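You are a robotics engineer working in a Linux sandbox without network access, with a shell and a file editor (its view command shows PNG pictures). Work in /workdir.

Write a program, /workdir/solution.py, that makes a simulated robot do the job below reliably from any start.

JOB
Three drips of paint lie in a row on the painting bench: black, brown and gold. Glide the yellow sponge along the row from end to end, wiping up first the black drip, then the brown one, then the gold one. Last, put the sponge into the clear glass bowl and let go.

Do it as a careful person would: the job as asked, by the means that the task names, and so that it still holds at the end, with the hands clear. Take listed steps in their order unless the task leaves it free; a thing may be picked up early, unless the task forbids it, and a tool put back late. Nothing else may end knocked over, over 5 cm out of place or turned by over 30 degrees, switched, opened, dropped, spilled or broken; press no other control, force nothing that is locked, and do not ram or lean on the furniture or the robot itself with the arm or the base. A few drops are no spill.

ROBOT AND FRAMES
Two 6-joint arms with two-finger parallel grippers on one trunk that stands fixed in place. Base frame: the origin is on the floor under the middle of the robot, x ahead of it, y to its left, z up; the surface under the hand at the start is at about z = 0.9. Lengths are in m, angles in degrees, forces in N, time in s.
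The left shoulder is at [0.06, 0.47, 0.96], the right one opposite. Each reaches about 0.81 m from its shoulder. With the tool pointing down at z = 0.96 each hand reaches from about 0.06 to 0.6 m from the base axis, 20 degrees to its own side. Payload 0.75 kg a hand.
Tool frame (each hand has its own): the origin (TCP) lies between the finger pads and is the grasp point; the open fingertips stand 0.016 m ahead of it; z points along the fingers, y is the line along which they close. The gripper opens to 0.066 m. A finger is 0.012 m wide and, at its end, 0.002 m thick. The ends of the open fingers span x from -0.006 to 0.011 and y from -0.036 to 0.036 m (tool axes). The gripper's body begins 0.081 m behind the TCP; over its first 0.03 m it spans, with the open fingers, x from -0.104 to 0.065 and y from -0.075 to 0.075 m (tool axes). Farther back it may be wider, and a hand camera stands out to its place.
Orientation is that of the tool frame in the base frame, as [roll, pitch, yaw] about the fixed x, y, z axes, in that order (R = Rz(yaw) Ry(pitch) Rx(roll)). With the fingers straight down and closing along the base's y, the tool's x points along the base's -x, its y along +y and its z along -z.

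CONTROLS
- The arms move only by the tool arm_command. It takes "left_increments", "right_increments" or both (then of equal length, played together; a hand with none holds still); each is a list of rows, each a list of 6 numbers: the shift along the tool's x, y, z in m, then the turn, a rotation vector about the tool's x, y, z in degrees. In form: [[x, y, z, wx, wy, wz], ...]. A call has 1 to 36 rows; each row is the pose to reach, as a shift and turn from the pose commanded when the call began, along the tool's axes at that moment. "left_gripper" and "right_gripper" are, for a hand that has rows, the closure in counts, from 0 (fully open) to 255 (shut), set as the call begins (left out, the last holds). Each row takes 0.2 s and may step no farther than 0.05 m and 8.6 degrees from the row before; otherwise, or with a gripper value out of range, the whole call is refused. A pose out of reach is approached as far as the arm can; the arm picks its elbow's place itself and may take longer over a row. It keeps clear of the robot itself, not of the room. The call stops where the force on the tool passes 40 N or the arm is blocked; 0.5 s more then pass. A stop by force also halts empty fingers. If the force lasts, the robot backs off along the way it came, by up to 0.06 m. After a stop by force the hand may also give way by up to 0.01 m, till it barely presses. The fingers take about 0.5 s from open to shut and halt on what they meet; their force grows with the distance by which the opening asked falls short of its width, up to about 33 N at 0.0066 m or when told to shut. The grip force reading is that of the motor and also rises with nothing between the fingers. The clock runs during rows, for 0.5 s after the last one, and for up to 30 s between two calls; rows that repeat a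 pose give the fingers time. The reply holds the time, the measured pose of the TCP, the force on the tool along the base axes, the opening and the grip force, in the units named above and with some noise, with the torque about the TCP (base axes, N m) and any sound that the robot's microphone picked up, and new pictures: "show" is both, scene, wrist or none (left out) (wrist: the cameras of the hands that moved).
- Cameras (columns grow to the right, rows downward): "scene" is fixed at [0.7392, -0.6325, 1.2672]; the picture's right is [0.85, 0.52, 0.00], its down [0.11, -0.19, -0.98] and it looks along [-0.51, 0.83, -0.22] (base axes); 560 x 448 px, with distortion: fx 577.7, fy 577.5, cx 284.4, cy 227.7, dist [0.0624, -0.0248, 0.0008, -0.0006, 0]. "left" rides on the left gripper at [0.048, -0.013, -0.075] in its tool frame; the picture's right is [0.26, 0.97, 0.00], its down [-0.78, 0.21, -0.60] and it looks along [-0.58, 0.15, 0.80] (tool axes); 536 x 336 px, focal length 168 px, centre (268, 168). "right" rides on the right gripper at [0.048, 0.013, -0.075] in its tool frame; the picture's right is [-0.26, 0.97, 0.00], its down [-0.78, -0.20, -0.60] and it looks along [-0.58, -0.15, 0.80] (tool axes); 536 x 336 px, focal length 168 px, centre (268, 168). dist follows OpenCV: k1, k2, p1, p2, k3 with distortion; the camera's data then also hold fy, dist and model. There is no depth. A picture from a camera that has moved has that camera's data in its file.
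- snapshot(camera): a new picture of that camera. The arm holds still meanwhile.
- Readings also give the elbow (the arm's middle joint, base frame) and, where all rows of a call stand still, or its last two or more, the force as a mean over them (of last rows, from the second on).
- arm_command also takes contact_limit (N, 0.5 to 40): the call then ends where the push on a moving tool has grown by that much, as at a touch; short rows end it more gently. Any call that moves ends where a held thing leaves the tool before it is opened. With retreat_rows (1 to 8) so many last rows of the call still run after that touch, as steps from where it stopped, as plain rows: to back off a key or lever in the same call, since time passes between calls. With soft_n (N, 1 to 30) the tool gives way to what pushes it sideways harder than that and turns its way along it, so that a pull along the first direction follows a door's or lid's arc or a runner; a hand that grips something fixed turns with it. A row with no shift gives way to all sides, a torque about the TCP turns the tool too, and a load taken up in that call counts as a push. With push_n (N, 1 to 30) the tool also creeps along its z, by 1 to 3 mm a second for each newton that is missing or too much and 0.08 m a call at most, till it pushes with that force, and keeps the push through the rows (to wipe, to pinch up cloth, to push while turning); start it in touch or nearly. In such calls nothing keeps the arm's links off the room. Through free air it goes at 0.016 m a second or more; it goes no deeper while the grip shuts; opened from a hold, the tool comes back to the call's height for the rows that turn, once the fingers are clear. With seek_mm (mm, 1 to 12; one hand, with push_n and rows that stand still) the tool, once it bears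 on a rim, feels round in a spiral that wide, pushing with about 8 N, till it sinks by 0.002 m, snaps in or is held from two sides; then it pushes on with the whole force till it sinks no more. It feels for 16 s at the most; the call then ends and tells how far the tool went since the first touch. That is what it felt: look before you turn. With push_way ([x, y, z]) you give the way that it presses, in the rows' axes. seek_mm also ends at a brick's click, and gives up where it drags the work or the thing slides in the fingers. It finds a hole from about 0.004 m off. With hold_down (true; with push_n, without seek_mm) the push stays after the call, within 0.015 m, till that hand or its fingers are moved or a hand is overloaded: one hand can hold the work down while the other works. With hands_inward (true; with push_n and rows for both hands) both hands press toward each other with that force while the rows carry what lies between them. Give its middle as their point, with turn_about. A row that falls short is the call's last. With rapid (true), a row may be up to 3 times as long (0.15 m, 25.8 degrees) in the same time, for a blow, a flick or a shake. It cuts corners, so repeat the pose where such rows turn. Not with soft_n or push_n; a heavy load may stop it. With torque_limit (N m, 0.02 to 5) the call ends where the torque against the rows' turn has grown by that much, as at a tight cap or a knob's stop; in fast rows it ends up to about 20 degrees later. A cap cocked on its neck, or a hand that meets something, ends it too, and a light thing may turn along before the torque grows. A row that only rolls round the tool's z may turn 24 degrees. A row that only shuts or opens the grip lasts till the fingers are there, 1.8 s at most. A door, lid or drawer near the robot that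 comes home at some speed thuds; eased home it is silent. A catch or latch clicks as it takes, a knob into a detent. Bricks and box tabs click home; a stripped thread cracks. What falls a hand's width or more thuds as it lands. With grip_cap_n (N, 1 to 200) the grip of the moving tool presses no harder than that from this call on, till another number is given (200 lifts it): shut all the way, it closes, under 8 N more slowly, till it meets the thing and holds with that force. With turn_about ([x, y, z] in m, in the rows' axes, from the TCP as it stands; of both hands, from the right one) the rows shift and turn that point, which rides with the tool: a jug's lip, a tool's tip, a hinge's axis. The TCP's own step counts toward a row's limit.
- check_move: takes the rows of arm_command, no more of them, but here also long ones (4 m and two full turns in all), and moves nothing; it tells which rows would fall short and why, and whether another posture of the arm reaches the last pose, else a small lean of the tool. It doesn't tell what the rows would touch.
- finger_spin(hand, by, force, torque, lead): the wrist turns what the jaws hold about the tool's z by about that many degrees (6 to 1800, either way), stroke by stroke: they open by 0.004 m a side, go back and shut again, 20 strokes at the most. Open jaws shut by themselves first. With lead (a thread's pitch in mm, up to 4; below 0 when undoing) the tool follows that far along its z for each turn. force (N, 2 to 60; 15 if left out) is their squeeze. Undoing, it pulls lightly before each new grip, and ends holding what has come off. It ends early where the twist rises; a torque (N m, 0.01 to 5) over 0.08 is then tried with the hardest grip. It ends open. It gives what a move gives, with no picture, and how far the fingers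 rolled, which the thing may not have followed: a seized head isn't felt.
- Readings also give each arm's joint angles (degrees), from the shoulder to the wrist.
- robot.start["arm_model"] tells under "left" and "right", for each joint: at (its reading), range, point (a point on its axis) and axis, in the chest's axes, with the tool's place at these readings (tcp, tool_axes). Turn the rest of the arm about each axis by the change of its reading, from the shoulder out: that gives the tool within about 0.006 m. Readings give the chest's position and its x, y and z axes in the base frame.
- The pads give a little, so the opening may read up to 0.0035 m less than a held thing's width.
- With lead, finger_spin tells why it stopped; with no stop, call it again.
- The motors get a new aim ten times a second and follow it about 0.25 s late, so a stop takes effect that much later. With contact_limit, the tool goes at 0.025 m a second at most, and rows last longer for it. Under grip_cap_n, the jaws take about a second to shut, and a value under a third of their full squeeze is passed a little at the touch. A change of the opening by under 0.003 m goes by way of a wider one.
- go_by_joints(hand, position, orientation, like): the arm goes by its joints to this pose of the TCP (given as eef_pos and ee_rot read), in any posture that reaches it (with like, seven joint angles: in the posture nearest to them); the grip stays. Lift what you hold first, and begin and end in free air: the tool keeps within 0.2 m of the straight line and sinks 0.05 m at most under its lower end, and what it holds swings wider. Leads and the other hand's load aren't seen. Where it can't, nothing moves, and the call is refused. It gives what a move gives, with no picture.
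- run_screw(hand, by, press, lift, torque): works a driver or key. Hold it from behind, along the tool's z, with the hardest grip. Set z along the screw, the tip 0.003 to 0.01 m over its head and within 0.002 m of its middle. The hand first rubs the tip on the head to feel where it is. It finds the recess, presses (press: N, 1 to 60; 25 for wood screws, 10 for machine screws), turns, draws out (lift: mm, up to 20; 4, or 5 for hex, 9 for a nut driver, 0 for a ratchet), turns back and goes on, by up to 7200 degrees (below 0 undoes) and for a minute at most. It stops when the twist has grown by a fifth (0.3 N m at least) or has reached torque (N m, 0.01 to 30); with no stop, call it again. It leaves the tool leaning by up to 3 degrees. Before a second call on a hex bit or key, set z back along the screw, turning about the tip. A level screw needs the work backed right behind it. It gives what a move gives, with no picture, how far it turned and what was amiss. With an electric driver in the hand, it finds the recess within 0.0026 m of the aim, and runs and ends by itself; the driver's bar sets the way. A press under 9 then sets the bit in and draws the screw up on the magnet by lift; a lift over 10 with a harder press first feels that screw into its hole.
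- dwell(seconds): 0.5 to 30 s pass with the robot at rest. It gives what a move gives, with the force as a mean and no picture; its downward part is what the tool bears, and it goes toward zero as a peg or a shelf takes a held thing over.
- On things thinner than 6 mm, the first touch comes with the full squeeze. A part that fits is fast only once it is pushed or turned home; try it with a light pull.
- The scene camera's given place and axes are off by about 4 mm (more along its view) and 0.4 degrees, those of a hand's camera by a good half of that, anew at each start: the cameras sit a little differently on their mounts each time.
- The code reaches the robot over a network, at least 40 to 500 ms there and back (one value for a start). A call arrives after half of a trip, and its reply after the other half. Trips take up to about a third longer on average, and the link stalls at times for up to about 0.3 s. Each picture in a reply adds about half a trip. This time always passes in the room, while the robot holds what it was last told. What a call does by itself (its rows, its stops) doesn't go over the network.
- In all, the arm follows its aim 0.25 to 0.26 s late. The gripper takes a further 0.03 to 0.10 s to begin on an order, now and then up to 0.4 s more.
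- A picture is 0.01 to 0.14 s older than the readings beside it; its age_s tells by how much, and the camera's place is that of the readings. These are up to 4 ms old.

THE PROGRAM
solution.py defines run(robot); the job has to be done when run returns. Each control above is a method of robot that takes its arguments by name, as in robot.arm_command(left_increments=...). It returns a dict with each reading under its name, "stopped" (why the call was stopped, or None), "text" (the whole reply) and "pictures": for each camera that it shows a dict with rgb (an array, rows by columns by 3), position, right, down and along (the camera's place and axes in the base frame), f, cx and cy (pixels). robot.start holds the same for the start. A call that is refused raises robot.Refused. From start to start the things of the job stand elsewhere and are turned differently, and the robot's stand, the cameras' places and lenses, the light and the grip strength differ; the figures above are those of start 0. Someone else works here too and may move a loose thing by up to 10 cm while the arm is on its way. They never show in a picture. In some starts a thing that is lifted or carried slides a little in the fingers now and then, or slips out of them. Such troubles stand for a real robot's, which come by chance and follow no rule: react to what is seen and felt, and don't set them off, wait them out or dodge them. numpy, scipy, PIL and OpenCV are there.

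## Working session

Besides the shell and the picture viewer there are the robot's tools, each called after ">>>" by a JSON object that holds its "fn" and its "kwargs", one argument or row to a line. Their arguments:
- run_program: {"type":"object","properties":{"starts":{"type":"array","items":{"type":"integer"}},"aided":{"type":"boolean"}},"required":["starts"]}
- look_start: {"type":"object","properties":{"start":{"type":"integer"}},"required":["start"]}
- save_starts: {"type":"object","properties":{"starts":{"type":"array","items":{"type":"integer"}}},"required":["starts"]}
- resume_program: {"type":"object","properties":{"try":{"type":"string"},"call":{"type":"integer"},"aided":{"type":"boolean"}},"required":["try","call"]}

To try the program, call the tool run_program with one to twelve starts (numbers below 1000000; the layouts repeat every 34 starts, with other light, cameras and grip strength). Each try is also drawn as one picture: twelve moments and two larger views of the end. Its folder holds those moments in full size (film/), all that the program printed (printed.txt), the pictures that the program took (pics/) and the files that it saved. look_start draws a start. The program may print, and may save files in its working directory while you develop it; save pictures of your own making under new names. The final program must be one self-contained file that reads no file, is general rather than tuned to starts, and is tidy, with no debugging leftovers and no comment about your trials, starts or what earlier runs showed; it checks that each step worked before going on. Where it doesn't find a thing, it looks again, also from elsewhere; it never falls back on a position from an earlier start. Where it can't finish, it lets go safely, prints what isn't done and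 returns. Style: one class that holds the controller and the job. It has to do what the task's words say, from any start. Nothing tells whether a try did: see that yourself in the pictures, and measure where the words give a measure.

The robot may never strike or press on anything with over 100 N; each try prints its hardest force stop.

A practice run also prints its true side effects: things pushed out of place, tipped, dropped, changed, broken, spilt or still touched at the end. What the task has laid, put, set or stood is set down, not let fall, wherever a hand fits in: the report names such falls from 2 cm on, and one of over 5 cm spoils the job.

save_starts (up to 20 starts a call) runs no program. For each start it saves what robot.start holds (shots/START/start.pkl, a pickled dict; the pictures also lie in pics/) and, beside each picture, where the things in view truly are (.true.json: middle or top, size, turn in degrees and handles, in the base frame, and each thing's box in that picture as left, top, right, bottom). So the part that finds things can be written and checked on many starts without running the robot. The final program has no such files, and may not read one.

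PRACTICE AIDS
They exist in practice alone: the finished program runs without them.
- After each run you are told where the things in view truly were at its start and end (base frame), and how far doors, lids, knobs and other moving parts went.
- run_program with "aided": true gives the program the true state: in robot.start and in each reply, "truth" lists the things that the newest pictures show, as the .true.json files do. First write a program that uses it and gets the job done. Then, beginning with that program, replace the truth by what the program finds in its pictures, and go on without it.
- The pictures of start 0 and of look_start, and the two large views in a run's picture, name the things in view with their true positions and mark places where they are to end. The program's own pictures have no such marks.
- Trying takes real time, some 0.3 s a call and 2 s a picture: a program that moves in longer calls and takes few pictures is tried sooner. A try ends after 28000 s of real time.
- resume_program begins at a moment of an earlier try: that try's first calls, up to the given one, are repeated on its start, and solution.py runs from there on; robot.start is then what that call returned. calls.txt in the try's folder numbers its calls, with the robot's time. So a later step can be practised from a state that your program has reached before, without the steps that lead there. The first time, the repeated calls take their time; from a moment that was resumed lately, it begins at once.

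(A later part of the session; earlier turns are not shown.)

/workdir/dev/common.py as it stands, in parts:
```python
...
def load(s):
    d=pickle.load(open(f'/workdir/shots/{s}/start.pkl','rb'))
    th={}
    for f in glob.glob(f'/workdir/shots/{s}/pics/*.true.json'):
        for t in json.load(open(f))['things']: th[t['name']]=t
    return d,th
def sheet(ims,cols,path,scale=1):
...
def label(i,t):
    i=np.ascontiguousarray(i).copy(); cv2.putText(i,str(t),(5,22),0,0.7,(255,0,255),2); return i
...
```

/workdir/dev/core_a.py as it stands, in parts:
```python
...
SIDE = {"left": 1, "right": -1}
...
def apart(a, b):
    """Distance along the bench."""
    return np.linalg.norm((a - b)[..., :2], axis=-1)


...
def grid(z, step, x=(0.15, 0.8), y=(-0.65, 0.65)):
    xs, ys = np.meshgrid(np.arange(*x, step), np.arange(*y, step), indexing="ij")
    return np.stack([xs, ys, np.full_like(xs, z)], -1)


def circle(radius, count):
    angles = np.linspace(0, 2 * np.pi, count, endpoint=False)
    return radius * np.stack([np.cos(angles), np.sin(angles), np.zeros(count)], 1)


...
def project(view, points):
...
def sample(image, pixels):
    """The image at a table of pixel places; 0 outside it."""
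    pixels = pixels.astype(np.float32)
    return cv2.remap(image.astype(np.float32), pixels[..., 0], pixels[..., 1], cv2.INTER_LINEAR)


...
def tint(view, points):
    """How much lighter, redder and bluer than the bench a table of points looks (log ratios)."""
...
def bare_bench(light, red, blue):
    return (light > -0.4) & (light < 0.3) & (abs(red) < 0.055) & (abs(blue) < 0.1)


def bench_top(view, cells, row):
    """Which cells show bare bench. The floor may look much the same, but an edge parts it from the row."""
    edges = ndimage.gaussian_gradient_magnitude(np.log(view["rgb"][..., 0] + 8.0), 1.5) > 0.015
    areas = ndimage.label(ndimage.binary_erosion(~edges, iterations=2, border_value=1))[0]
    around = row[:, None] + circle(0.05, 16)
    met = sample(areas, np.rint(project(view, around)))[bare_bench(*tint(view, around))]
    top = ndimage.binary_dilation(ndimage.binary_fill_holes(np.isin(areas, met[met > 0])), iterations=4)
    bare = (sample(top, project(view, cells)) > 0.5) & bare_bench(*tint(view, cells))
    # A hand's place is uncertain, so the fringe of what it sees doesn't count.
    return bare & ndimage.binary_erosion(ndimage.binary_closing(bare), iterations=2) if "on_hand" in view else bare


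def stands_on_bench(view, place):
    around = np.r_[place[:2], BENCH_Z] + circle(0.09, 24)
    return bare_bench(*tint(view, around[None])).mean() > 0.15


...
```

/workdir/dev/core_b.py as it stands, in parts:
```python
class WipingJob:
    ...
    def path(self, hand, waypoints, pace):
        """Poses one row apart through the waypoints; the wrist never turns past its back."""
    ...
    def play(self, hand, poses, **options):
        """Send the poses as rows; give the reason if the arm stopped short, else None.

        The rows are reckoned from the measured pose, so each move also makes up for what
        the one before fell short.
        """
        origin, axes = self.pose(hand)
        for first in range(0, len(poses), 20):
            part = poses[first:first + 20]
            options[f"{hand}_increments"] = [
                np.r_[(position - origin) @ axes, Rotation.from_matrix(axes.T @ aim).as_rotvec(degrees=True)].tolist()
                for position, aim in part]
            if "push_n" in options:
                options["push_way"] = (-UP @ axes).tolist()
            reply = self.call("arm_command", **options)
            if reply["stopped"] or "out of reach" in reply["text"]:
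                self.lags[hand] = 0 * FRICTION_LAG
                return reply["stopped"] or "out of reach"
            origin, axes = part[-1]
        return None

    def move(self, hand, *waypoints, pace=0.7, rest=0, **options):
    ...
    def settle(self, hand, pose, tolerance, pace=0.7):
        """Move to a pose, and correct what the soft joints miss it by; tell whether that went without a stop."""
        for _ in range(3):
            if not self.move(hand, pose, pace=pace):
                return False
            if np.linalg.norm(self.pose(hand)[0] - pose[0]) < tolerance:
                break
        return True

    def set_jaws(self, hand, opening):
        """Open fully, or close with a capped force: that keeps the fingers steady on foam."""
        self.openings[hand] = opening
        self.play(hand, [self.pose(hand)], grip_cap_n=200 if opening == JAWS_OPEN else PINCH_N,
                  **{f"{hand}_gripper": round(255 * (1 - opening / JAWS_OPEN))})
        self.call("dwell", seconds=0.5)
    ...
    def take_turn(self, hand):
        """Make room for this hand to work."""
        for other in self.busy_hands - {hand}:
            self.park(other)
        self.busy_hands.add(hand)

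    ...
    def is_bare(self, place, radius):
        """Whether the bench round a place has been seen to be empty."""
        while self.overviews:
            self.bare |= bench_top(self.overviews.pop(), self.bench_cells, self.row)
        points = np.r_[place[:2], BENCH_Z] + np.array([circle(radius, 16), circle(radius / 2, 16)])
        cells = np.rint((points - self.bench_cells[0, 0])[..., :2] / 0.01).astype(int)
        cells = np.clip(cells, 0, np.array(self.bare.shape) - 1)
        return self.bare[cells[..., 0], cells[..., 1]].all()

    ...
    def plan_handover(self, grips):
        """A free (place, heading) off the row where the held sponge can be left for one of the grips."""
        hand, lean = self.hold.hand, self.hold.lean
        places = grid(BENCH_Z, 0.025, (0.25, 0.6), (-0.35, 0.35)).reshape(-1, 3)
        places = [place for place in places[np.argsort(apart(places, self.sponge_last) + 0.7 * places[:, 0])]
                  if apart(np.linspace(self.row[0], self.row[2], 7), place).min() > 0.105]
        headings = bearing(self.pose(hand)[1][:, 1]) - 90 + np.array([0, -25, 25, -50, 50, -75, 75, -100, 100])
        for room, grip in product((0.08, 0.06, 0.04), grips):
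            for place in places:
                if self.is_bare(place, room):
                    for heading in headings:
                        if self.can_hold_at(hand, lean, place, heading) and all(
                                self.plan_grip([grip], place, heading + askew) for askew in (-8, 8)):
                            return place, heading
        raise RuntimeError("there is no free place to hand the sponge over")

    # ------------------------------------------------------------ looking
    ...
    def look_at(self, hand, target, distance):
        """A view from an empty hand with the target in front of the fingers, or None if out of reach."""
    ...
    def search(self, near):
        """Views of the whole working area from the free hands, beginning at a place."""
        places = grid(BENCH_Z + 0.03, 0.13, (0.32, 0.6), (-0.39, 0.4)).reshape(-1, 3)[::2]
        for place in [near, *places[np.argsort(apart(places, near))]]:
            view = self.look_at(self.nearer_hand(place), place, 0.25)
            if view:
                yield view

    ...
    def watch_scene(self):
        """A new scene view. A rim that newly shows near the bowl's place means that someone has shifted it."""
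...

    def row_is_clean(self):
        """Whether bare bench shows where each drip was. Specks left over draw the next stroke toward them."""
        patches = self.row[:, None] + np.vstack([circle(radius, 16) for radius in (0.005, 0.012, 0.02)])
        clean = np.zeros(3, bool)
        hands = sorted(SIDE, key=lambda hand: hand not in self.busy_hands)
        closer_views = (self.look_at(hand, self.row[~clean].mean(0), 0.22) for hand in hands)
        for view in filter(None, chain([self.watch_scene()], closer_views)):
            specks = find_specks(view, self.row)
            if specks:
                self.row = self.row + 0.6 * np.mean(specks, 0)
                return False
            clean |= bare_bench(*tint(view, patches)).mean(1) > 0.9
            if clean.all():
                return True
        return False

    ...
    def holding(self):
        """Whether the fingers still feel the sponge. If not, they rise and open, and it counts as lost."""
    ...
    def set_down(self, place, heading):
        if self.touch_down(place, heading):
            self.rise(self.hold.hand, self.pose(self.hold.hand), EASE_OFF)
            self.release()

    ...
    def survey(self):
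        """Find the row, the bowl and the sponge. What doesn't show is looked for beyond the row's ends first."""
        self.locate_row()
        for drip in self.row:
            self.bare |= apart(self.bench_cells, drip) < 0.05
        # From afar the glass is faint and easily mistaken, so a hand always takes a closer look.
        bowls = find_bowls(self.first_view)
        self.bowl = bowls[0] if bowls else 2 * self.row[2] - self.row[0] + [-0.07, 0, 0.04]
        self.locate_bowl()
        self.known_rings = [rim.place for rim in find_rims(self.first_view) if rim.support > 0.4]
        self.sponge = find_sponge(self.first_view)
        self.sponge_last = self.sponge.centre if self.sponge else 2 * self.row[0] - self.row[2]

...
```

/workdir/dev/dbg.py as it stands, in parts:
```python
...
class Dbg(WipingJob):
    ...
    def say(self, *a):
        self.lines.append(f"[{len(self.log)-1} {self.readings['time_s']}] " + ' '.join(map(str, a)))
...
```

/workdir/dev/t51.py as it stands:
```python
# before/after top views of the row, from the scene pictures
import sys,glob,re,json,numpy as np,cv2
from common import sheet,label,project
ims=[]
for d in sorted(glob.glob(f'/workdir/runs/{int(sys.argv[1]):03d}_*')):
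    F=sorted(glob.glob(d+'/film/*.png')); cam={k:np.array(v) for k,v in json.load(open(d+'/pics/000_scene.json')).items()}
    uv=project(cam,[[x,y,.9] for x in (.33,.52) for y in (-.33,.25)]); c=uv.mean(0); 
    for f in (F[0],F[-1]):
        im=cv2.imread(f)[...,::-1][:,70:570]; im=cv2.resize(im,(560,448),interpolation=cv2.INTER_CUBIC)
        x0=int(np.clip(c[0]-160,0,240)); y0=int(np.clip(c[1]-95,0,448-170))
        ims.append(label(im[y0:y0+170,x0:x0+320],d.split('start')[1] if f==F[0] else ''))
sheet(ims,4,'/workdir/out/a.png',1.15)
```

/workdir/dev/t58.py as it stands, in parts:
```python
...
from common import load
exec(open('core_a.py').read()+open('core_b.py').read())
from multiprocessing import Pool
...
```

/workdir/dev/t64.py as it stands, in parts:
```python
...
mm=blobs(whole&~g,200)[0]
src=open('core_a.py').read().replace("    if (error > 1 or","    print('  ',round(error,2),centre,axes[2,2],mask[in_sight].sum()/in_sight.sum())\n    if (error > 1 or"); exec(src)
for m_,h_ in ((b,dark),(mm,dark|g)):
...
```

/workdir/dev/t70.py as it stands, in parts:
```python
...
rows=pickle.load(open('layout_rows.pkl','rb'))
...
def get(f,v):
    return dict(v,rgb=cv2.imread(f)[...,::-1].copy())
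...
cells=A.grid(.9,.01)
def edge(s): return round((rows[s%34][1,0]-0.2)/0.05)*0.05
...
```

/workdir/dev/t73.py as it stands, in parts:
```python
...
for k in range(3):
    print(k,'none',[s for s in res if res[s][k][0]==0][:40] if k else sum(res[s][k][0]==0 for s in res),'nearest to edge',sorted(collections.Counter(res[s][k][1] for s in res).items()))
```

View /workdir/out/a.png

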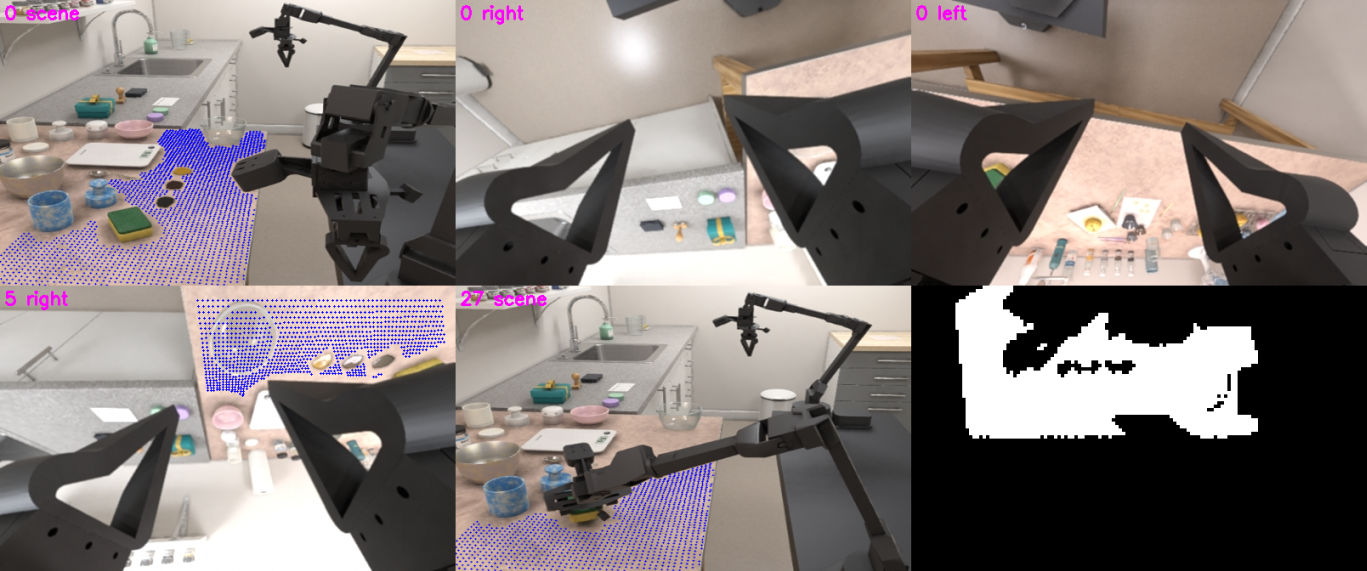

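```bash
cd /workdir/dev; python3 - <<'EOF'
import re
a=open('core_a.py').read()
i=a.index('def bench_top'); j=a.index('def stands_on_bench')
a=a[:i]+'''def bench_top(view, cells, known):
    """Which cells show bare bench. The floor may look much the same, but an edge parts it from the known cells."""
    pixels, bare = np.rint(project(view, cells)), bare_bench(*tint(view, cells))
    edges = ndimage.gaussian_gradient_magnitude(np.log(view["rgb"][..., 0] + 8.0), 1.5) > 0.015
    areas = ndimage.label(~ndimage.binary_dilation(edges, iterations=2))[0]
    met, counts = np.unique(sample(areas, pixels)[bare & known], return_counts=True)
    top = ndimage.binary_fill_holes(np.isin(areas, met[(met > 0) & (counts > 0.1 * counts.sum() + 10)]))
    bare &= sample(ndimage.binary_dilation(top, iterations=4), pixels) > 0.5
    # A hand's place is uncertain, so the fringe of what it sees doesn't count.
    return bare & ndimage.binary_erosion(ndimage.binary_closing(bare), iterations=2) if "on_hand" in view else bare


'''+a[j:]
open('core_a.py','w').write(a)
b=open('core_b.py').read()
def rep(old,new):
    global b
    assert b.count(old)==1,(b.count(old),old)
    b=b.replace(old,new)
rep('''            self.bare |= bench_top(self.overviews.pop(), self.bench_cells, self.row)
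''','''            by_row = apart(self.bench_cells[..., None, :], self.row).min(-1) < 0.05
            known = by_row | ndimage.binary_erosion(self.bare, iterations=4)
            self.bare |= by_row | bench_top(self.overviews.pop(0), self.bench_cells, known)
''')
rep('''        for drip in self.row:
            self.bare |= apart(self.bench_cells, drip) < 0.05
''','')
rep('''        """A free (place, heading) off the row where the held sponge can be left for one of the grips."""''',
    '''        """A free (place, heading) off the row where the held sponge can be left for one of the grips, or None."""''')
rep('''        raise RuntimeError("there is no free place to hand the sponge over")
''','''        return None
''')
rep('''        for _ in range(3):
            place, heading = self.plan_handover(grips)
            self.set_down(place, heading)
            if not self.holding():
                return
            self.bare &= self.bench_cells[..., 0] > place[0] + 0.03     # the bench must begin farther out
        raise RuntimeError("the sponge found no rest on the bench")
''','''        for _ in range(3):
            plan = self.plan_handover(grips)
            if plan:
                self.set_down(*plan)
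            else:
                self.look_for_room()
            if not self.holding():
                return
            if plan:    # nothing bore the sponge there, so the bench begins farther out
                self.bare &= self.bench_cells[..., 0] > plan[0][0] + 0.03
        raise RuntimeError("there is no free place to hand the sponge over")
''')
rep('''    def row_is_clean(self):''','''    def look_for_room(self):
        """Take the held sponge aside, and look at the bench before the row with the other hand and the scene camera."""
        other, = set(SIDE) - {self.hold.hand}
        self.look_at(other, self.row[1] - [0.1, 0, 0], 0.25)
        self.take_turn(self.hold.hand)
        self.watch_scene()

    def row_is_clean(self):''')
open('core_b.py','w').write(b)
EOF
cat > t75.py <<'EOF'
# replay each folder's high views in order; check the joint map against the true edge
from t70 import *
import collections,os
D=collections.defaultdict(list)
for s,f,v in V: D[os.path.dirname(f)].append((s,f,v))
def is_bare(b,place,radius):
    points = np.r_[place[:2], .9] + np.array([A.circle(radius, 16), A.circle(radius / 2, 16)])
    c = np.clip(np.rint((points - cells[0, 0])[..., :2] / 0.01).astype(int),0,np.array(b.shape)-1)
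    return b[c[...,0],c[...,1]].all()
res={}; leak={}; maps={}
for d,L in D.items():
    L.sort(key=lambda t:(t[1].split('/')[-1][:3],'scene' not in t[1]))
    s=L[0][0]; r=rows[s%34]; b=np.zeros(cells.shape[:2],bool)
    by=A.apart(cells[...,None,:],r).min(-1)<.05
    for s,f,v in L: b|=by|A.bench_top(get(f,v),cells,by|ndimage.binary_erosion(b,iterations=4))
    leak[d]=int((b&(cells[...,0]<edge(s)-0.035)).sum()); maps[d]=b
    P=[p for p in A.grid(.9,.025,(.25,.6),(-.35,.35)).reshape(-1,3) if A.apart(np.linspace(r[0],r[2],7),p).min()>.105 and p[0]<r[1,0]]
    res[d]=[ (sum(abs(p[1])<0.13 for p in Q), round(float(min([p[0]-edge(s) for p in Q] or [9])),3)) for Q in ([p for p in P if is_bare(b,p,room)] for room in (.08,.06,.05,.04))]
print(len(D),sorted(leak.items(),key=lambda t:-t[1])[:6])
for k in range(4):
    print(k,'none',[s for s in res if res[s][k][0]==0][:10] if k else sum(res[s][k][0]==0 for s in res),'nearest to edge',sorted(collections.Counter(res[s][k][1] for s in res).items()))
w=sorted(leak,key=lambda d:-leak[d])[:12]
sheet([label(np.dstack([cv2.resize(maps[d][::-1,::-1].astype(np.uint8)*200,None,fx=3,fy=3,interpolation=0)]*3),d.split('/')[-2]) for d in w],3,'/workdir/out/a.png')
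EOF
time python3 t75.py
```

```text
373 [('/workdir/runs/059_start405799/pics', 4), ('/workdir/runs/043_start3307/pics', 3), ('/workdir/runs/044_start3307/pics', 3), ('/workdir/runs/059_start465648/pics', 3), ('/workdir/shots/500002/pics', 2), ('/workdir/shots/134/pics', 1)]
0 none 68 nearest to edge [(0.075, 158), (0.1, 192), (0.125, 4), (0.15, 1), (0.175, 2), (9.0, 16)]
1 none ['/workdir/shots/158/pics'] nearest to edge [(0.05, 35), (0.075, 338)]
2 none ['/workdir/shots/158/pics'] nearest to edge [(0.025, 4), (0.05, 170), (0.075, 199)]
3 none ['/workdir/shots/158/pics'] nearest to edge [(0.025, 41), (0.05, 308), (0.075, 24)]
real	2m1.579s
user	1m51.036s
sys	0m8.911s
```

View /workdir/out/a.png

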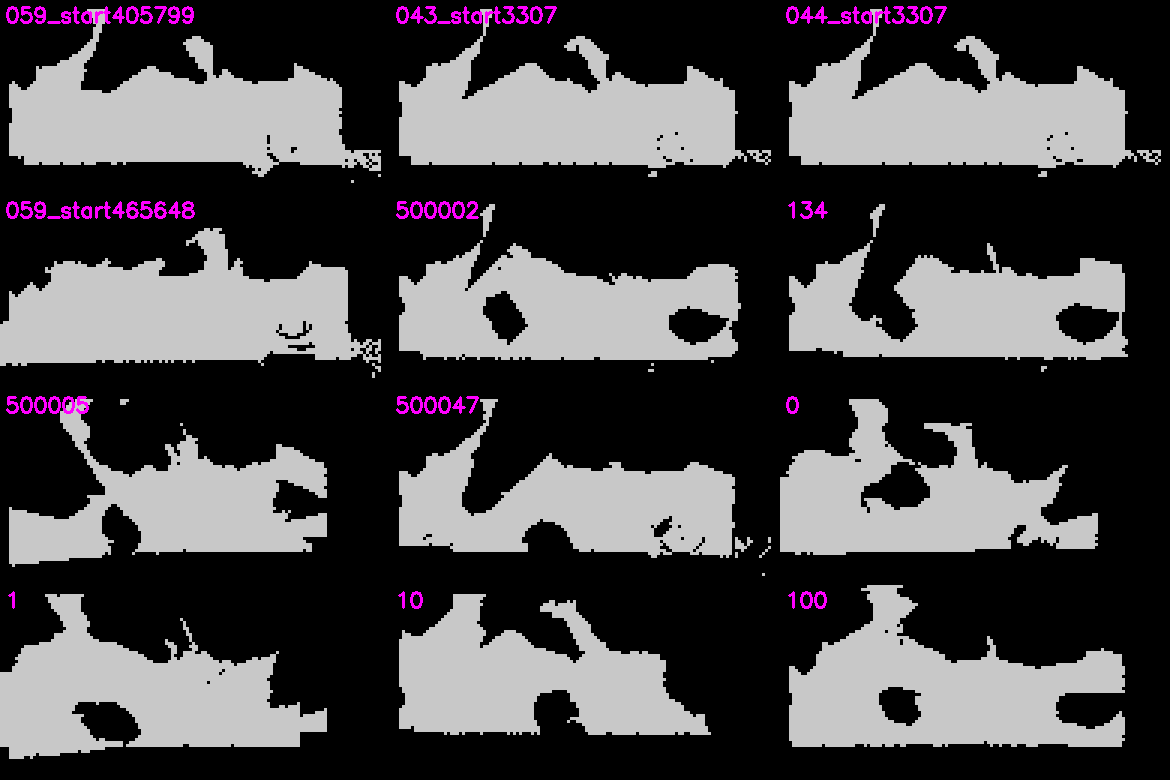

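```bash
cd /workdir/dev; sed -i 's/product((0.08, 0.06, 0.04), grips)/product((0.08, 0.06, 0.05), grips)/' core_b.py; cat > exp_room.py <<'EOF'

_ph = Dbg.plan_handover
def ph(self, grips):
    r = _ph(self, grips)
    if not getattr(self, 'once', 0) and self.first_view['position'][1] < 0:
        self.once = 1; self.say('FORCED none'); return None
    return r
Dbg.plan_handover = ph
EOF
cat core_a.py core_b.py dbg.py exp_room.py > ../solution.py; python3 -c "
from common import *
for s in (158,675313,5,9): print(load(s)[0]['pictures']['scene']['position'])"
```

```text
[ 0.6939 -0.7889  1.4017]
[0.3005 1.0887 1.4984]
[ 0.9819 -0.5491  1.4329]
[0.9943 0.5409 1.3384]
```

>>> {"fn": "run_program", "kwargs": {
  "starts": [675313,158,5,9],
  "aided": true
}}

```text
start 675313: the program ran to its end; ended at 178 s after 118 calls; force stops 0; side effects: none; picture: runs/064_start675313/film.png
truly, at the start (base frame, m): sponge middle [0.589, 0.321, 0.916]; glass test bowl middle [0.471, -0.233, 0.94], turned -39.0 degrees
truly, at the end (base frame, m): sponge middle [0.472, -0.232, 0.938]; glass test bowl middle [0.471, -0.233, 0.94], turned -39.0 degrees
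truly, parts that move: kitchen scale tare button slides from 0 (shut) to 2 (open) mm: -0 at the start, -0 to -0 on the way, -0 at the end; turntable plate turns from 0 (shut) to 360 (open) degrees: 0 at the start, 0 to 0 on the way, 0 at the end; dial turns from 0 (shut) to 355 (open) degrees: 0 at the start, 0 to 0 on the way, 0 at the end

start 158: the program ran to its end; ended at 139 s after 113 calls; force stops 0; side effects: none; picture: runs/064_start158/film.png
truly, at the start (base frame, m): sponge middle [0.329, 0.201, 0.916]; glass test bowl middle [0.353, -0.124, 0.94], turned -84.0 degrees; blue mould plunger middle [0.59, 0.205, 0.932], turned -90.0 degrees; shower steamer middle [0.63, -0.5, 0.921], turned -90.0 degrees; shower steamer middle [0.63, -0.425, 0.921], turned -90.0 degrees; blue mould sleeve middle [0.65, 0.31, 0.937], turned -90.0 degrees
truly, at the end (base frame, m): sponge middle [0.354, -0.124, 0.938]; glass test bowl middle [0.353, -0.124, 0.94], turned -84.0 degrees; shower steamer middle [0.63, -0.5, 0.921], turned -90.0 degrees; shower steamer middle [0.63, -0.425, 0.921], turned -90.0 degrees; mint green paintbrush middle [0.587, 0.705, 0.904], turned -12.0 degrees
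truly, parts that move: kitchen scale tare button slides from 0 (shut) to 2 (open) mm: -0 at the start, -0 to -0 on the way, -0 at the end; dial turns from 0 (shut) to 355 (open) degrees: 0 at the start, 0 to 0 on the way, 0 at the end

start 5: the program ran to its end; ended at 172 s after 118 calls; force stops 0; side effects: none; picture: runs/064_start5/film.png
truly, at the start (base frame, m): sponge middle [0.589, 0.321, 0.916]; glass test bowl middle [0.471, -0.233, 0.94], turned -39.0 degrees
truly, at the end (base frame, m): sponge middle [0.471, -0.233, 0.94]; glass test bowl middle [0.471, -0.233, 0.94], turned -39.0 degrees
truly, parts that move: kitchen scale tare button slides from 0 (shut) to 2 (open) mm: -0 at the start, -0 to -0 on the way, -0 at the end; dial turns from 0 (shut) to 355 (open) degrees: 0 at the start, 0 to 0 on the way, 0 at the end

start 9: the program ran to its end; ended at 121 s after 108 calls; force stops 0; side effects: none; picture: runs/064_start9/film.png
truly, at the start (base frame, m): sponge middle [0.285, 0.113, 0.916]; glass test bowl middle [0.331, -0.284, 0.94], turned 150.0 degrees; kitchen scale tare button middle [0.564, -0.275, 0.919], slid to -0.0 (shut 0.0, open 0.002); mint green paintbrush middle [0.587, 0.555, 0.904], turned -12.0 degrees; teaspoon middle [0.605, -0.085, 0.907], turned -6.0 degrees; kitchen scale middle [0.65, -0.22, 0.909], turned -90.0 degrees; blue mould plunger middle [0.59, 0.055, 0.932], turned -90.0 degrees
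truly, at the end (base frame, m): sponge middle [0.333, -0.284, 0.94]; glass test bowl middle [0.331, -0.284, 0.94], turned 150.0 degrees; mint green paintbrush middle [0.587, 0.555, 0.904], turned -12.0 degrees; kitchen scale tare button middle [0.564, -0.275, 0.919], slid to -0.0 (shut 0.0, open 0.002); shower steamer middle [0.63, -0.575, 0.921], turned -90.0 degrees; pink weighing bowl middle [0.65, -0.405, 0.926], turned -90.0 degrees; shower steamer middle [0.63, -0.65, 0.921], turned -90.0 degrees
truly, parts that move: kitchen scale tare button slides from 0 (shut) to 2 (open) mm: -0 at the start, -0 to -0 on the way, -0 at the end; dial turns from 0 (shut) to 355 (open) degrees: 0 at the start, 0 to 0 on the way, 0 at the end
```

```bash
cd /workdir/dev; python3 t41.py 64; for s in 675313 158 5 9; do grep -h -E "plan_handover|FORCED" ../runs/064_start$s/trace.txt | sed 's/ ((.*->//' | tr '\n' ' '; echo; done; cp core_a.py core_a.v9; cp core_b.py core_b.v9; cat core_a.py core_b.py > ../solution.py; diff <(cat core_a.v8 core_b.v8) ../solution.py | grep -c '^[<>]'; awk 'length>120' ../solution.py; md5sum ../solution.py; python3 - <<'EOF'
import random,glob,re
used={int(re.search(r'(\d+)$',d).group(1)) for d in glob.glob('/workdir/runs/*_start*')+glob.glob('/workdir/shots/*') if re.search(r'(\d+)$',d)}
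random.seed(77); L=list(range(34))+[5,7]; random.shuffle(L)
N=[random.randrange(300,29000)*34+l for l in L]; assert not used&set(N)
for k in range(3): print(N[12*k:12*k+12])
EOF
```

```text
158:o l35^G-12o^+C r20B+oI
5:o l40^G-29o^+C r20B0+oI
675313:o l45^G-31o^0+C r20B+oI
9:o r40^G-23_+C r0B0+oI
[38 58.3] plan_handover None  [48 79.3] plan_handover ([ 0.425 -0.025  0.9  ],0.398)  
[36 48.6] plan_handover ([0.35 0.05 0.9 ],-108.881)  [36 48.6] FORCED none [46 65.6] plan_handover ([0.35 0.05 0.9 ],-99.700)  
[38 58.1] plan_handover ([ 0.45  -0.025  0.9  ],-95.254)  [38 58.1] FORCED none [48 77.1] plan_handover ([ 0.45  -0.025  0.9  ],-99.401)  
[36 45.1] plan_handover ([ 0.325 -0.125  0.9  ],-40.796)  
71
97b0251d056776895275ef392d228b4c  ../solution.py
[238568, 261529, 223768, 90298, 100391, 952044, 233160, 786975, 634223, 497762, 673444, 794836]
[610431, 95213, 121445, 945477, 903067, 798311, 834300, 246432, 838141, 376589, 956926, 107954]
[115947, 652921, 524059, 931972, 98575, 880943, 883890, 609585, 128841, 313152, 505702, 708814]
```

>>> {"fn": "run_program", "kwargs": {
  "starts": [238568,261529,223768,90298,100391,952044,233160,786975,634223,497762,673444,794836]
}}

```text
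start 238568: the program ran to its end; ended at 121 s after 108 calls; force stops 0; side effects: none; picture: runs/065_start238568/film.png
truly, at the start (base frame, m): sponge middle [0.381, 0.256, 0.916]; glass test bowl middle [0.422, -0.335, 0.94], turned -152.0 degrees; kitchen scale tare button middle [0.564, -0.275, 0.919], slid to -0.0 (shut 0.0, open 0.002); blue mould plunger middle [0.59, 0.055, 0.932], turned -90.0 degrees; teaspoon middle [0.605, -0.085, 0.907], turned -6.0 degrees; kitchen scale middle [0.65, -0.22, 0.909], turned -90.0 degrees; blue mould sleeve middle [0.65, 0.16, 0.937], turned -90.0 degrees
truly, at the end (base frame, m): sponge middle [0.422, -0.334, 0.941]; glass test bowl middle [0.422, -0.335, 0.94], turned -152.0 degrees; kitchen scale tare button middle [0.564, -0.275, 0.919], slid to -0.0 (shut 0.0, open 0.002); shower steamer middle [0.63, -0.575, 0.921], turned -90.0 degrees; pink weighing bowl middle [0.65, -0.405, 0.926], turned -90.0 degrees
truly, parts that move: kitchen scale tare button slides from 0 (shut) to 2 (open) mm: -0 at the start, -0 to -0 on the way, -0 at the end; dial turns from 0 (shut) to 355 (open) degrees: 0 at the start, 0 to 0 on the way, 0 at the end

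start 261529: the program ran to its end; ended at 132 s after 119 calls; force stops 0; side effects: none; picture: runs/065_start261529/film.png
truly, at the start (base frame, m): sponge middle [0.339, 0.24, 0.916]; glass test bowl middle [0.433, -0.32, 0.94], turned 168.0 degrees; blue mould plunger middle [0.59, 0.105, 0.932], turned -90.0 degrees; kitchen scale tare button middle [0.564, -0.225, 0.919], slid to -0.0 (shut 0.0, open 0.002); teaspoon middle [0.605, -0.035, 0.907], turned -6.0 degrees
truly, at the end (base frame, m): sponge middle [0.434, -0.318, 0.94]; glass test bowl middle [0.433, -0.32, 0.94], turned 168.0 degrees; mint green paintbrush middle [0.587, 0.605, 0.904], turned -12.0 degrees; shower steamer middle [0.63, -0.525, 0.921], turned -90.0 degrees; kitchen scale tare button middle [0.564, -0.225, 0.919], slid to -0.0 (shut 0.0, open 0.002); shower steamer middle [0.63, -0.6, 0.921], turned -90.0 degrees; pink weighing bowl middle [0.65, -0.355, 0.926], turned -90.0 degrees
truly, parts that move: kitchen scale tare button slides from 0 (shut) to 2 (open) mm: -0 at the start, -0 to -0 on the way, -0 at the end; dial turns from 0 (shut) to 355 (open) degrees: 0 at the start, 0 to 0 on the way, 0 at the end

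start 223768: the program ran to its end; ended at 180 s after 123 calls; force stops 0; side effects: none; picture: runs/065_start223768/film.png
truly, at the start (base frame, m): sponge middle [0.321, 0.199, 0.916]; glass test bowl middle [0.388, -0.218, 0.94], turned 15.0 degrees; shower steamer middle [0.63, -0.475, 0.921], turned -90.0 degrees; shower steamer middle [0.63, -0.55, 0.921], turned -90.0 degrees; blue mould plunger middle [0.59, 0.155, 0.932], turned -90.0 degrees
truly, at the end (base frame, m): sponge middle [0.39, -0.219, 0.937]; glass test bowl middle [0.388, -0.218, 0.94], turned 15.0 degrees; shower steamer middle [0.63, -0.475, 0.921], turned -90.0 degrees; shower steamer middle [0.63, -0.55, 0.921], turned -90.0 degrees; mint green paintbrush middle [0.587, 0.655, 0.904], turned -12.0 degrees
truly, parts that move: kitchen scale tare button slides from 0 (shut) to 2 (open) mm: -0 at the start, -0 to -0 on the way, -0 at the end; dial turns from 0 (shut) to 355 (open) degrees: 0 at the start, 0 to 0 on the way, 0 at the end

start 90298: the program ran to its end; ended at 121 s after 106 calls; force stops 1, the hardest at 40 N; side effects: none; picture: runs/065_start90298/film.png
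truly, at the start (base frame, m): sponge middle [0.383, 0.255, 0.916]; glass test bowl middle [0.423, -0.287, 0.94], turned -18.0 degrees; kitchen scale tare button middle [0.614, -0.175, 0.919], slid to -0.0 (shut 0.0, open 0.002)
truly, at the end (base frame, m): sponge middle [0.424, -0.287, 0.941]; glass test bowl middle [0.423, -0.287, 0.94], turned -18.0 degrees
truly, parts that move: kitchen scale tare button slides from 0 (shut) to 2 (open) mm: -0 at the start, -0 to -0 on the way, -0 at the end; dial turns from 0 (shut) to 355 (open) degrees: 0 at the start, 0 to 0 on the way, 0 at the end

start 100391: the program ran to its end; ended at 125 s after 110 calls; force stops 0; side effects: none; picture: runs/065_start100391/film.png
truly, at the start (base frame, m): sponge middle [0.469, 0.351, 0.916]; glass test bowl middle [0.495, -0.31, 0.94], turned 83.0 degrees; shower steamer middle [0.68, -0.475, 0.921], turned -90.0 degrees
truly, at the end (base frame, m): sponge middle [0.495, -0.31, 0.941]; glass test bowl middle [0.495, -0.311, 0.94], turned 81.0 degrees
truly, parts that move: kitchen scale tare button slides from 0 (shut) to 2 (open) mm: -0 at the start, -0 to -0 on the way, -0 at the end; turntable plate turns from 0 (shut) to 360 (open) degrees: 0 at the start, 0 to 0 on the way, 0 at the end; dial turns from 0 (shut) to 355 (open) degrees: 0 at the start, 0 to 0 on the way, 0 at the end

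start 952044: the program ran to its end; ended at 139 s after 118 calls; force stops 1, the hardest at 40 N; side effects: none; picture: runs/065_start952044/film.png
truly, at the start (base frame, m): sponge middle [0.375, 0.096, 0.916]; glass test bowl middle [0.487, -0.303, 0.94], turned -101.0 degrees; kitchen scale tare button middle [0.614, -0.225, 0.919], slid to -0.0 (shut 0.0, open 0.002); blue mould plunger middle [0.64, 0.105, 0.932], turned -90.0 degrees
truly, at the end (base frame, m): sponge middle [0.487, -0.304, 0.941]; glass test bowl middle [0.487, -0.303, 0.94], turned -101.0 degrees
truly, parts that move: kitchen scale tare button slides from 0 (shut) to 2 (open) mm: -0 at the start, -0 to -0 on the way, -0 at the end; dial turns from 0 (shut) to 355 (open) degrees: 0 at the start, 0 to 0 on the way, 0 at the end

start 233160: the program ran to its end; ended at 139 s after 109 calls; force stops 0; side effects: none; picture: runs/065_start233160/film.png
truly, at the start (base frame, m): sponge middle [0.329, 0.201, 0.916]; glass test bowl middle [0.353, -0.124, 0.94], turned -84.0 degrees; shower steamer middle [0.63, -0.5, 0.921], turned -90.0 degrees; shower steamer middle [0.63, -0.425, 0.921], turned -90.0 degrees; blue mould plunger middle [0.59, 0.205, 0.932], turned -90.0 degrees
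truly, at the end (base frame, m): sponge middle [0.358, -0.126, 0.938]; glass test bowl middle [0.353, -0.124, 0.94], turned -84.0 degrees; shower steamer middle [0.63, -0.5, 0.921], turned -90.0 degrees; shower steamer middle [0.63, -0.425, 0.921], turned -90.0 degrees
truly, parts that move: kitchen scale tare button slides from 0 (shut) to 2 (open) mm: -0 at the start, -0 to -0 on the way, -0 at the end; dial turns from 0 (shut) to 355 (open) degrees: 0 at the start, 0 to 0 on the way, 0 at the end

start 786975: the program ran to its end; ended at 148 s after 101 calls; force stops 0; side effects: none; picture: runs/065_start786975/film.png
truly, at the start (base frame, m): sponge middle [0.361, 0.352, 0.916]; glass test bowl middle [0.36, -0.165, 0.94], turned -126.0 degrees; blue mould plunger middle [0.59, 0.205, 0.932], turned -90.0 degrees; shower steamer middle [0.63, -0.5, 0.921], turned -90.0 degrees; shower steamer middle [0.63, -0.425, 0.921], turned -90.0 degrees; blue mould sleeve middle [0.65, 0.31, 0.937], turned -90.0 degrees
truly, at the end (base frame, m): sponge middle [0.359, -0.164, 0.941]; glass test bowl middle [0.36, -0.165, 0.94], turned -126.0 degrees; shower steamer middle [0.63, -0.5, 0.921], turned -90.0 degrees; shower steamer middle [0.63, -0.425, 0.921], turned -90.0 degrees
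truly, parts that move: kitchen scale tare button slides from 0 (shut) to 2 (open) mm: -0 at the start, -0 to -0 on the way, -0 at the end; dial turns from 0 (shut) to 355 (open) degrees: 0 at the start, 0 to 0 on the way, 0 at the end

start 634223: the program ran to its end; ended at 114 s after 107 calls; force stops 0; side effects: none; picture: runs/065_start634223/film.png
truly, at the start (base frame, m): sponge middle [0.29, 0.205, 0.916]; glass test bowl middle [0.387, -0.269, 0.94], turned 26.0 degrees; blue mould plunger middle [0.59, 0.105, 0.932], turned -90.0 degrees; kitchen scale tare button middle [0.564, -0.225, 0.919], slid to -0.0 (shut 0.0, open 0.002)
truly, at the end (base frame, m): sponge middle [0.388, -0.268, 0.939]; glass test bowl middle [0.387, -0.269, 0.94], turned 26.0 degrees; shower steamer middle [0.63, -0.525, 0.921], turned -90.0 degrees; shower steamer middle [0.63, -0.6, 0.921], turned -90.0 degrees; kitchen scale tare button middle [0.564, -0.225, 0.919], slid to -0.0 (shut 0.0, open 0.002); pink weighing bowl middle [0.65, -0.355, 0.926], turned -90.0 degrees
truly, parts that move: kitchen scale tare button slides from 0 (shut) to 2 (open) mm: -0 at the start, -0 to -0 on the way, -0 at the end; dial turns from 0 (shut) to 355 (open) degrees: 0 at the start, 0 to 0 on the way, 0 at the end

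start 497762: the program ran to its end; ended at 116 s after 98 calls; force stops 0; side effects: none; picture: runs/065_start497762/film.png
truly, at the start (base frame, m): sponge middle [0.49, 0.38, 0.916]; glass test bowl middle [0.43, -0.193, 0.94], turned 24.0 degrees; kitchen scale tare button middle [0.614, -0.175, 0.919], slid to -0.0 (shut 0.0, open 0.002); blue mould plunger middle [0.64, 0.155, 0.932], turned -90.0 degrees
truly, at the end (base frame, m): sponge middle [0.43, -0.194, 0.941]; glass test bowl middle [0.43, -0.193, 0.94], turned 24.0 degrees
truly, parts that move: kitchen scale tare button slides from 0 (shut) to 2 (open) mm: -0 at the start, -0 to -0 on the way, -0 at the end; turntable plate turns from 0 (shut) to 360 (open) degrees: 0 at the start, 0 to 0 on the way, 0 at the end; dial turns from 0 (shut) to 355 (open) degrees: 0 at the start, 0 to 0 on the way, 0 at the end

start 673444: the program ran to its end; ended at 169 s after 135 calls; force stops 0; side effects: none; picture: runs/065_start673444/film.png
truly, at the start (base frame, m): sponge middle [0.351, 0.188, 0.916]; glass test bowl middle [0.402, -0.381, 0.94], turned 150.0 degrees; kitchen scale tare button middle [0.564, -0.275, 0.919], slid to -0.0 (shut 0.0, open 0.002); blue mould plunger middle [0.59, 0.055, 0.932], turned -90.0 degrees; blue mould sleeve middle [0.65, 0.16, 0.937], turned -90.0 degrees; kitchen scale middle [0.65, -0.22, 0.909], turned -90.0 degrees; teaspoon middle [0.605, -0.085, 0.907], turned -6.0 degrees
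truly, at the end (base frame, m): sponge middle [0.402, -0.381, 0.941]; glass test bowl middle [0.402, -0.381, 0.94], turned 150.0 degrees; mint green paintbrush middle [0.587, 0.555, 0.904], turned -12.0 degrees; kitchen scale tare button middle [0.564, -0.275, 0.919], slid to -0.0 (shut 0.0, open 0.002); shower steamer middle [0.63, -0.575, 0.921], turned -90.0 degrees; pink weighing bowl middle [0.65, -0.405, 0.926], turned -90.0 degrees; shower steamer middle [0.63, -0.65, 0.921], turned -90.0 degrees
truly, parts that move: kitchen scale tare button slides from 0 (shut) to 2 (open) mm: -0 at the start, -0 to -0 on the way, -0 at the end; dial turns from 0 (shut) to 355 (open) degrees: 0 at the start, 0 to 0 on the way, 0 at the end

start 794836: the program ran to its end; ended at 192 s after 144 calls; force stops 0; side effects: none; picture: runs/065_start794836/film.png
truly, at the start (base frame, m): sponge middle [0.345, 0.217, 0.916]; glass test bowl middle [0.361, -0.349, 0.94], turned 76.0 degrees; kitchen scale tare button middle [0.564, -0.325, 0.919], slid to -0.0 (shut 0.0, open 0.002); mint green paintbrush middle [0.587, 0.505, 0.904], turned -12.0 degrees; blue mould plunger middle [0.59, 0.005, 0.932], turned -90.0 degrees; teaspoon middle [0.605, -0.135, 0.907], turned -6.0 degrees; kitchen scale middle [0.65, -0.27, 0.909], turned -90.0 degrees
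truly, at the end (base frame, m): sponge middle [0.363, -0.349, 0.938]; glass test bowl middle [0.361, -0.349, 0.94], turned 76.0 degrees; mint green paintbrush middle [0.587, 0.505, 0.904], turned -12.0 degrees; kitchen scale tare button middle [0.564, -0.325, 0.919], slid to -0.0 (shut 0.0, open 0.002); pink weighing bowl middle [0.65, -0.455, 0.926], turned -90.0 degrees; shower steamer middle [0.63, -0.625, 0.921], turned -90.0 degrees
truly, parts that move: kitchen scale tare button slides from 0 (shut) to 2 (open) mm: -0 at the start, -0 to -0 on the way, -0 at the end; turntable plate turns from 0 (shut) to 360 (open) degrees: 0 at the start, 0 to 0 on the way, 0 at the end; dial turns from 0 (shut) to 355 (open) degrees: 0 at the start, 0 to 0 on the way, 0 at the end
```

```bash
cd /workdir/dev; python3 t51.py 65
```

```text
(no output)
```

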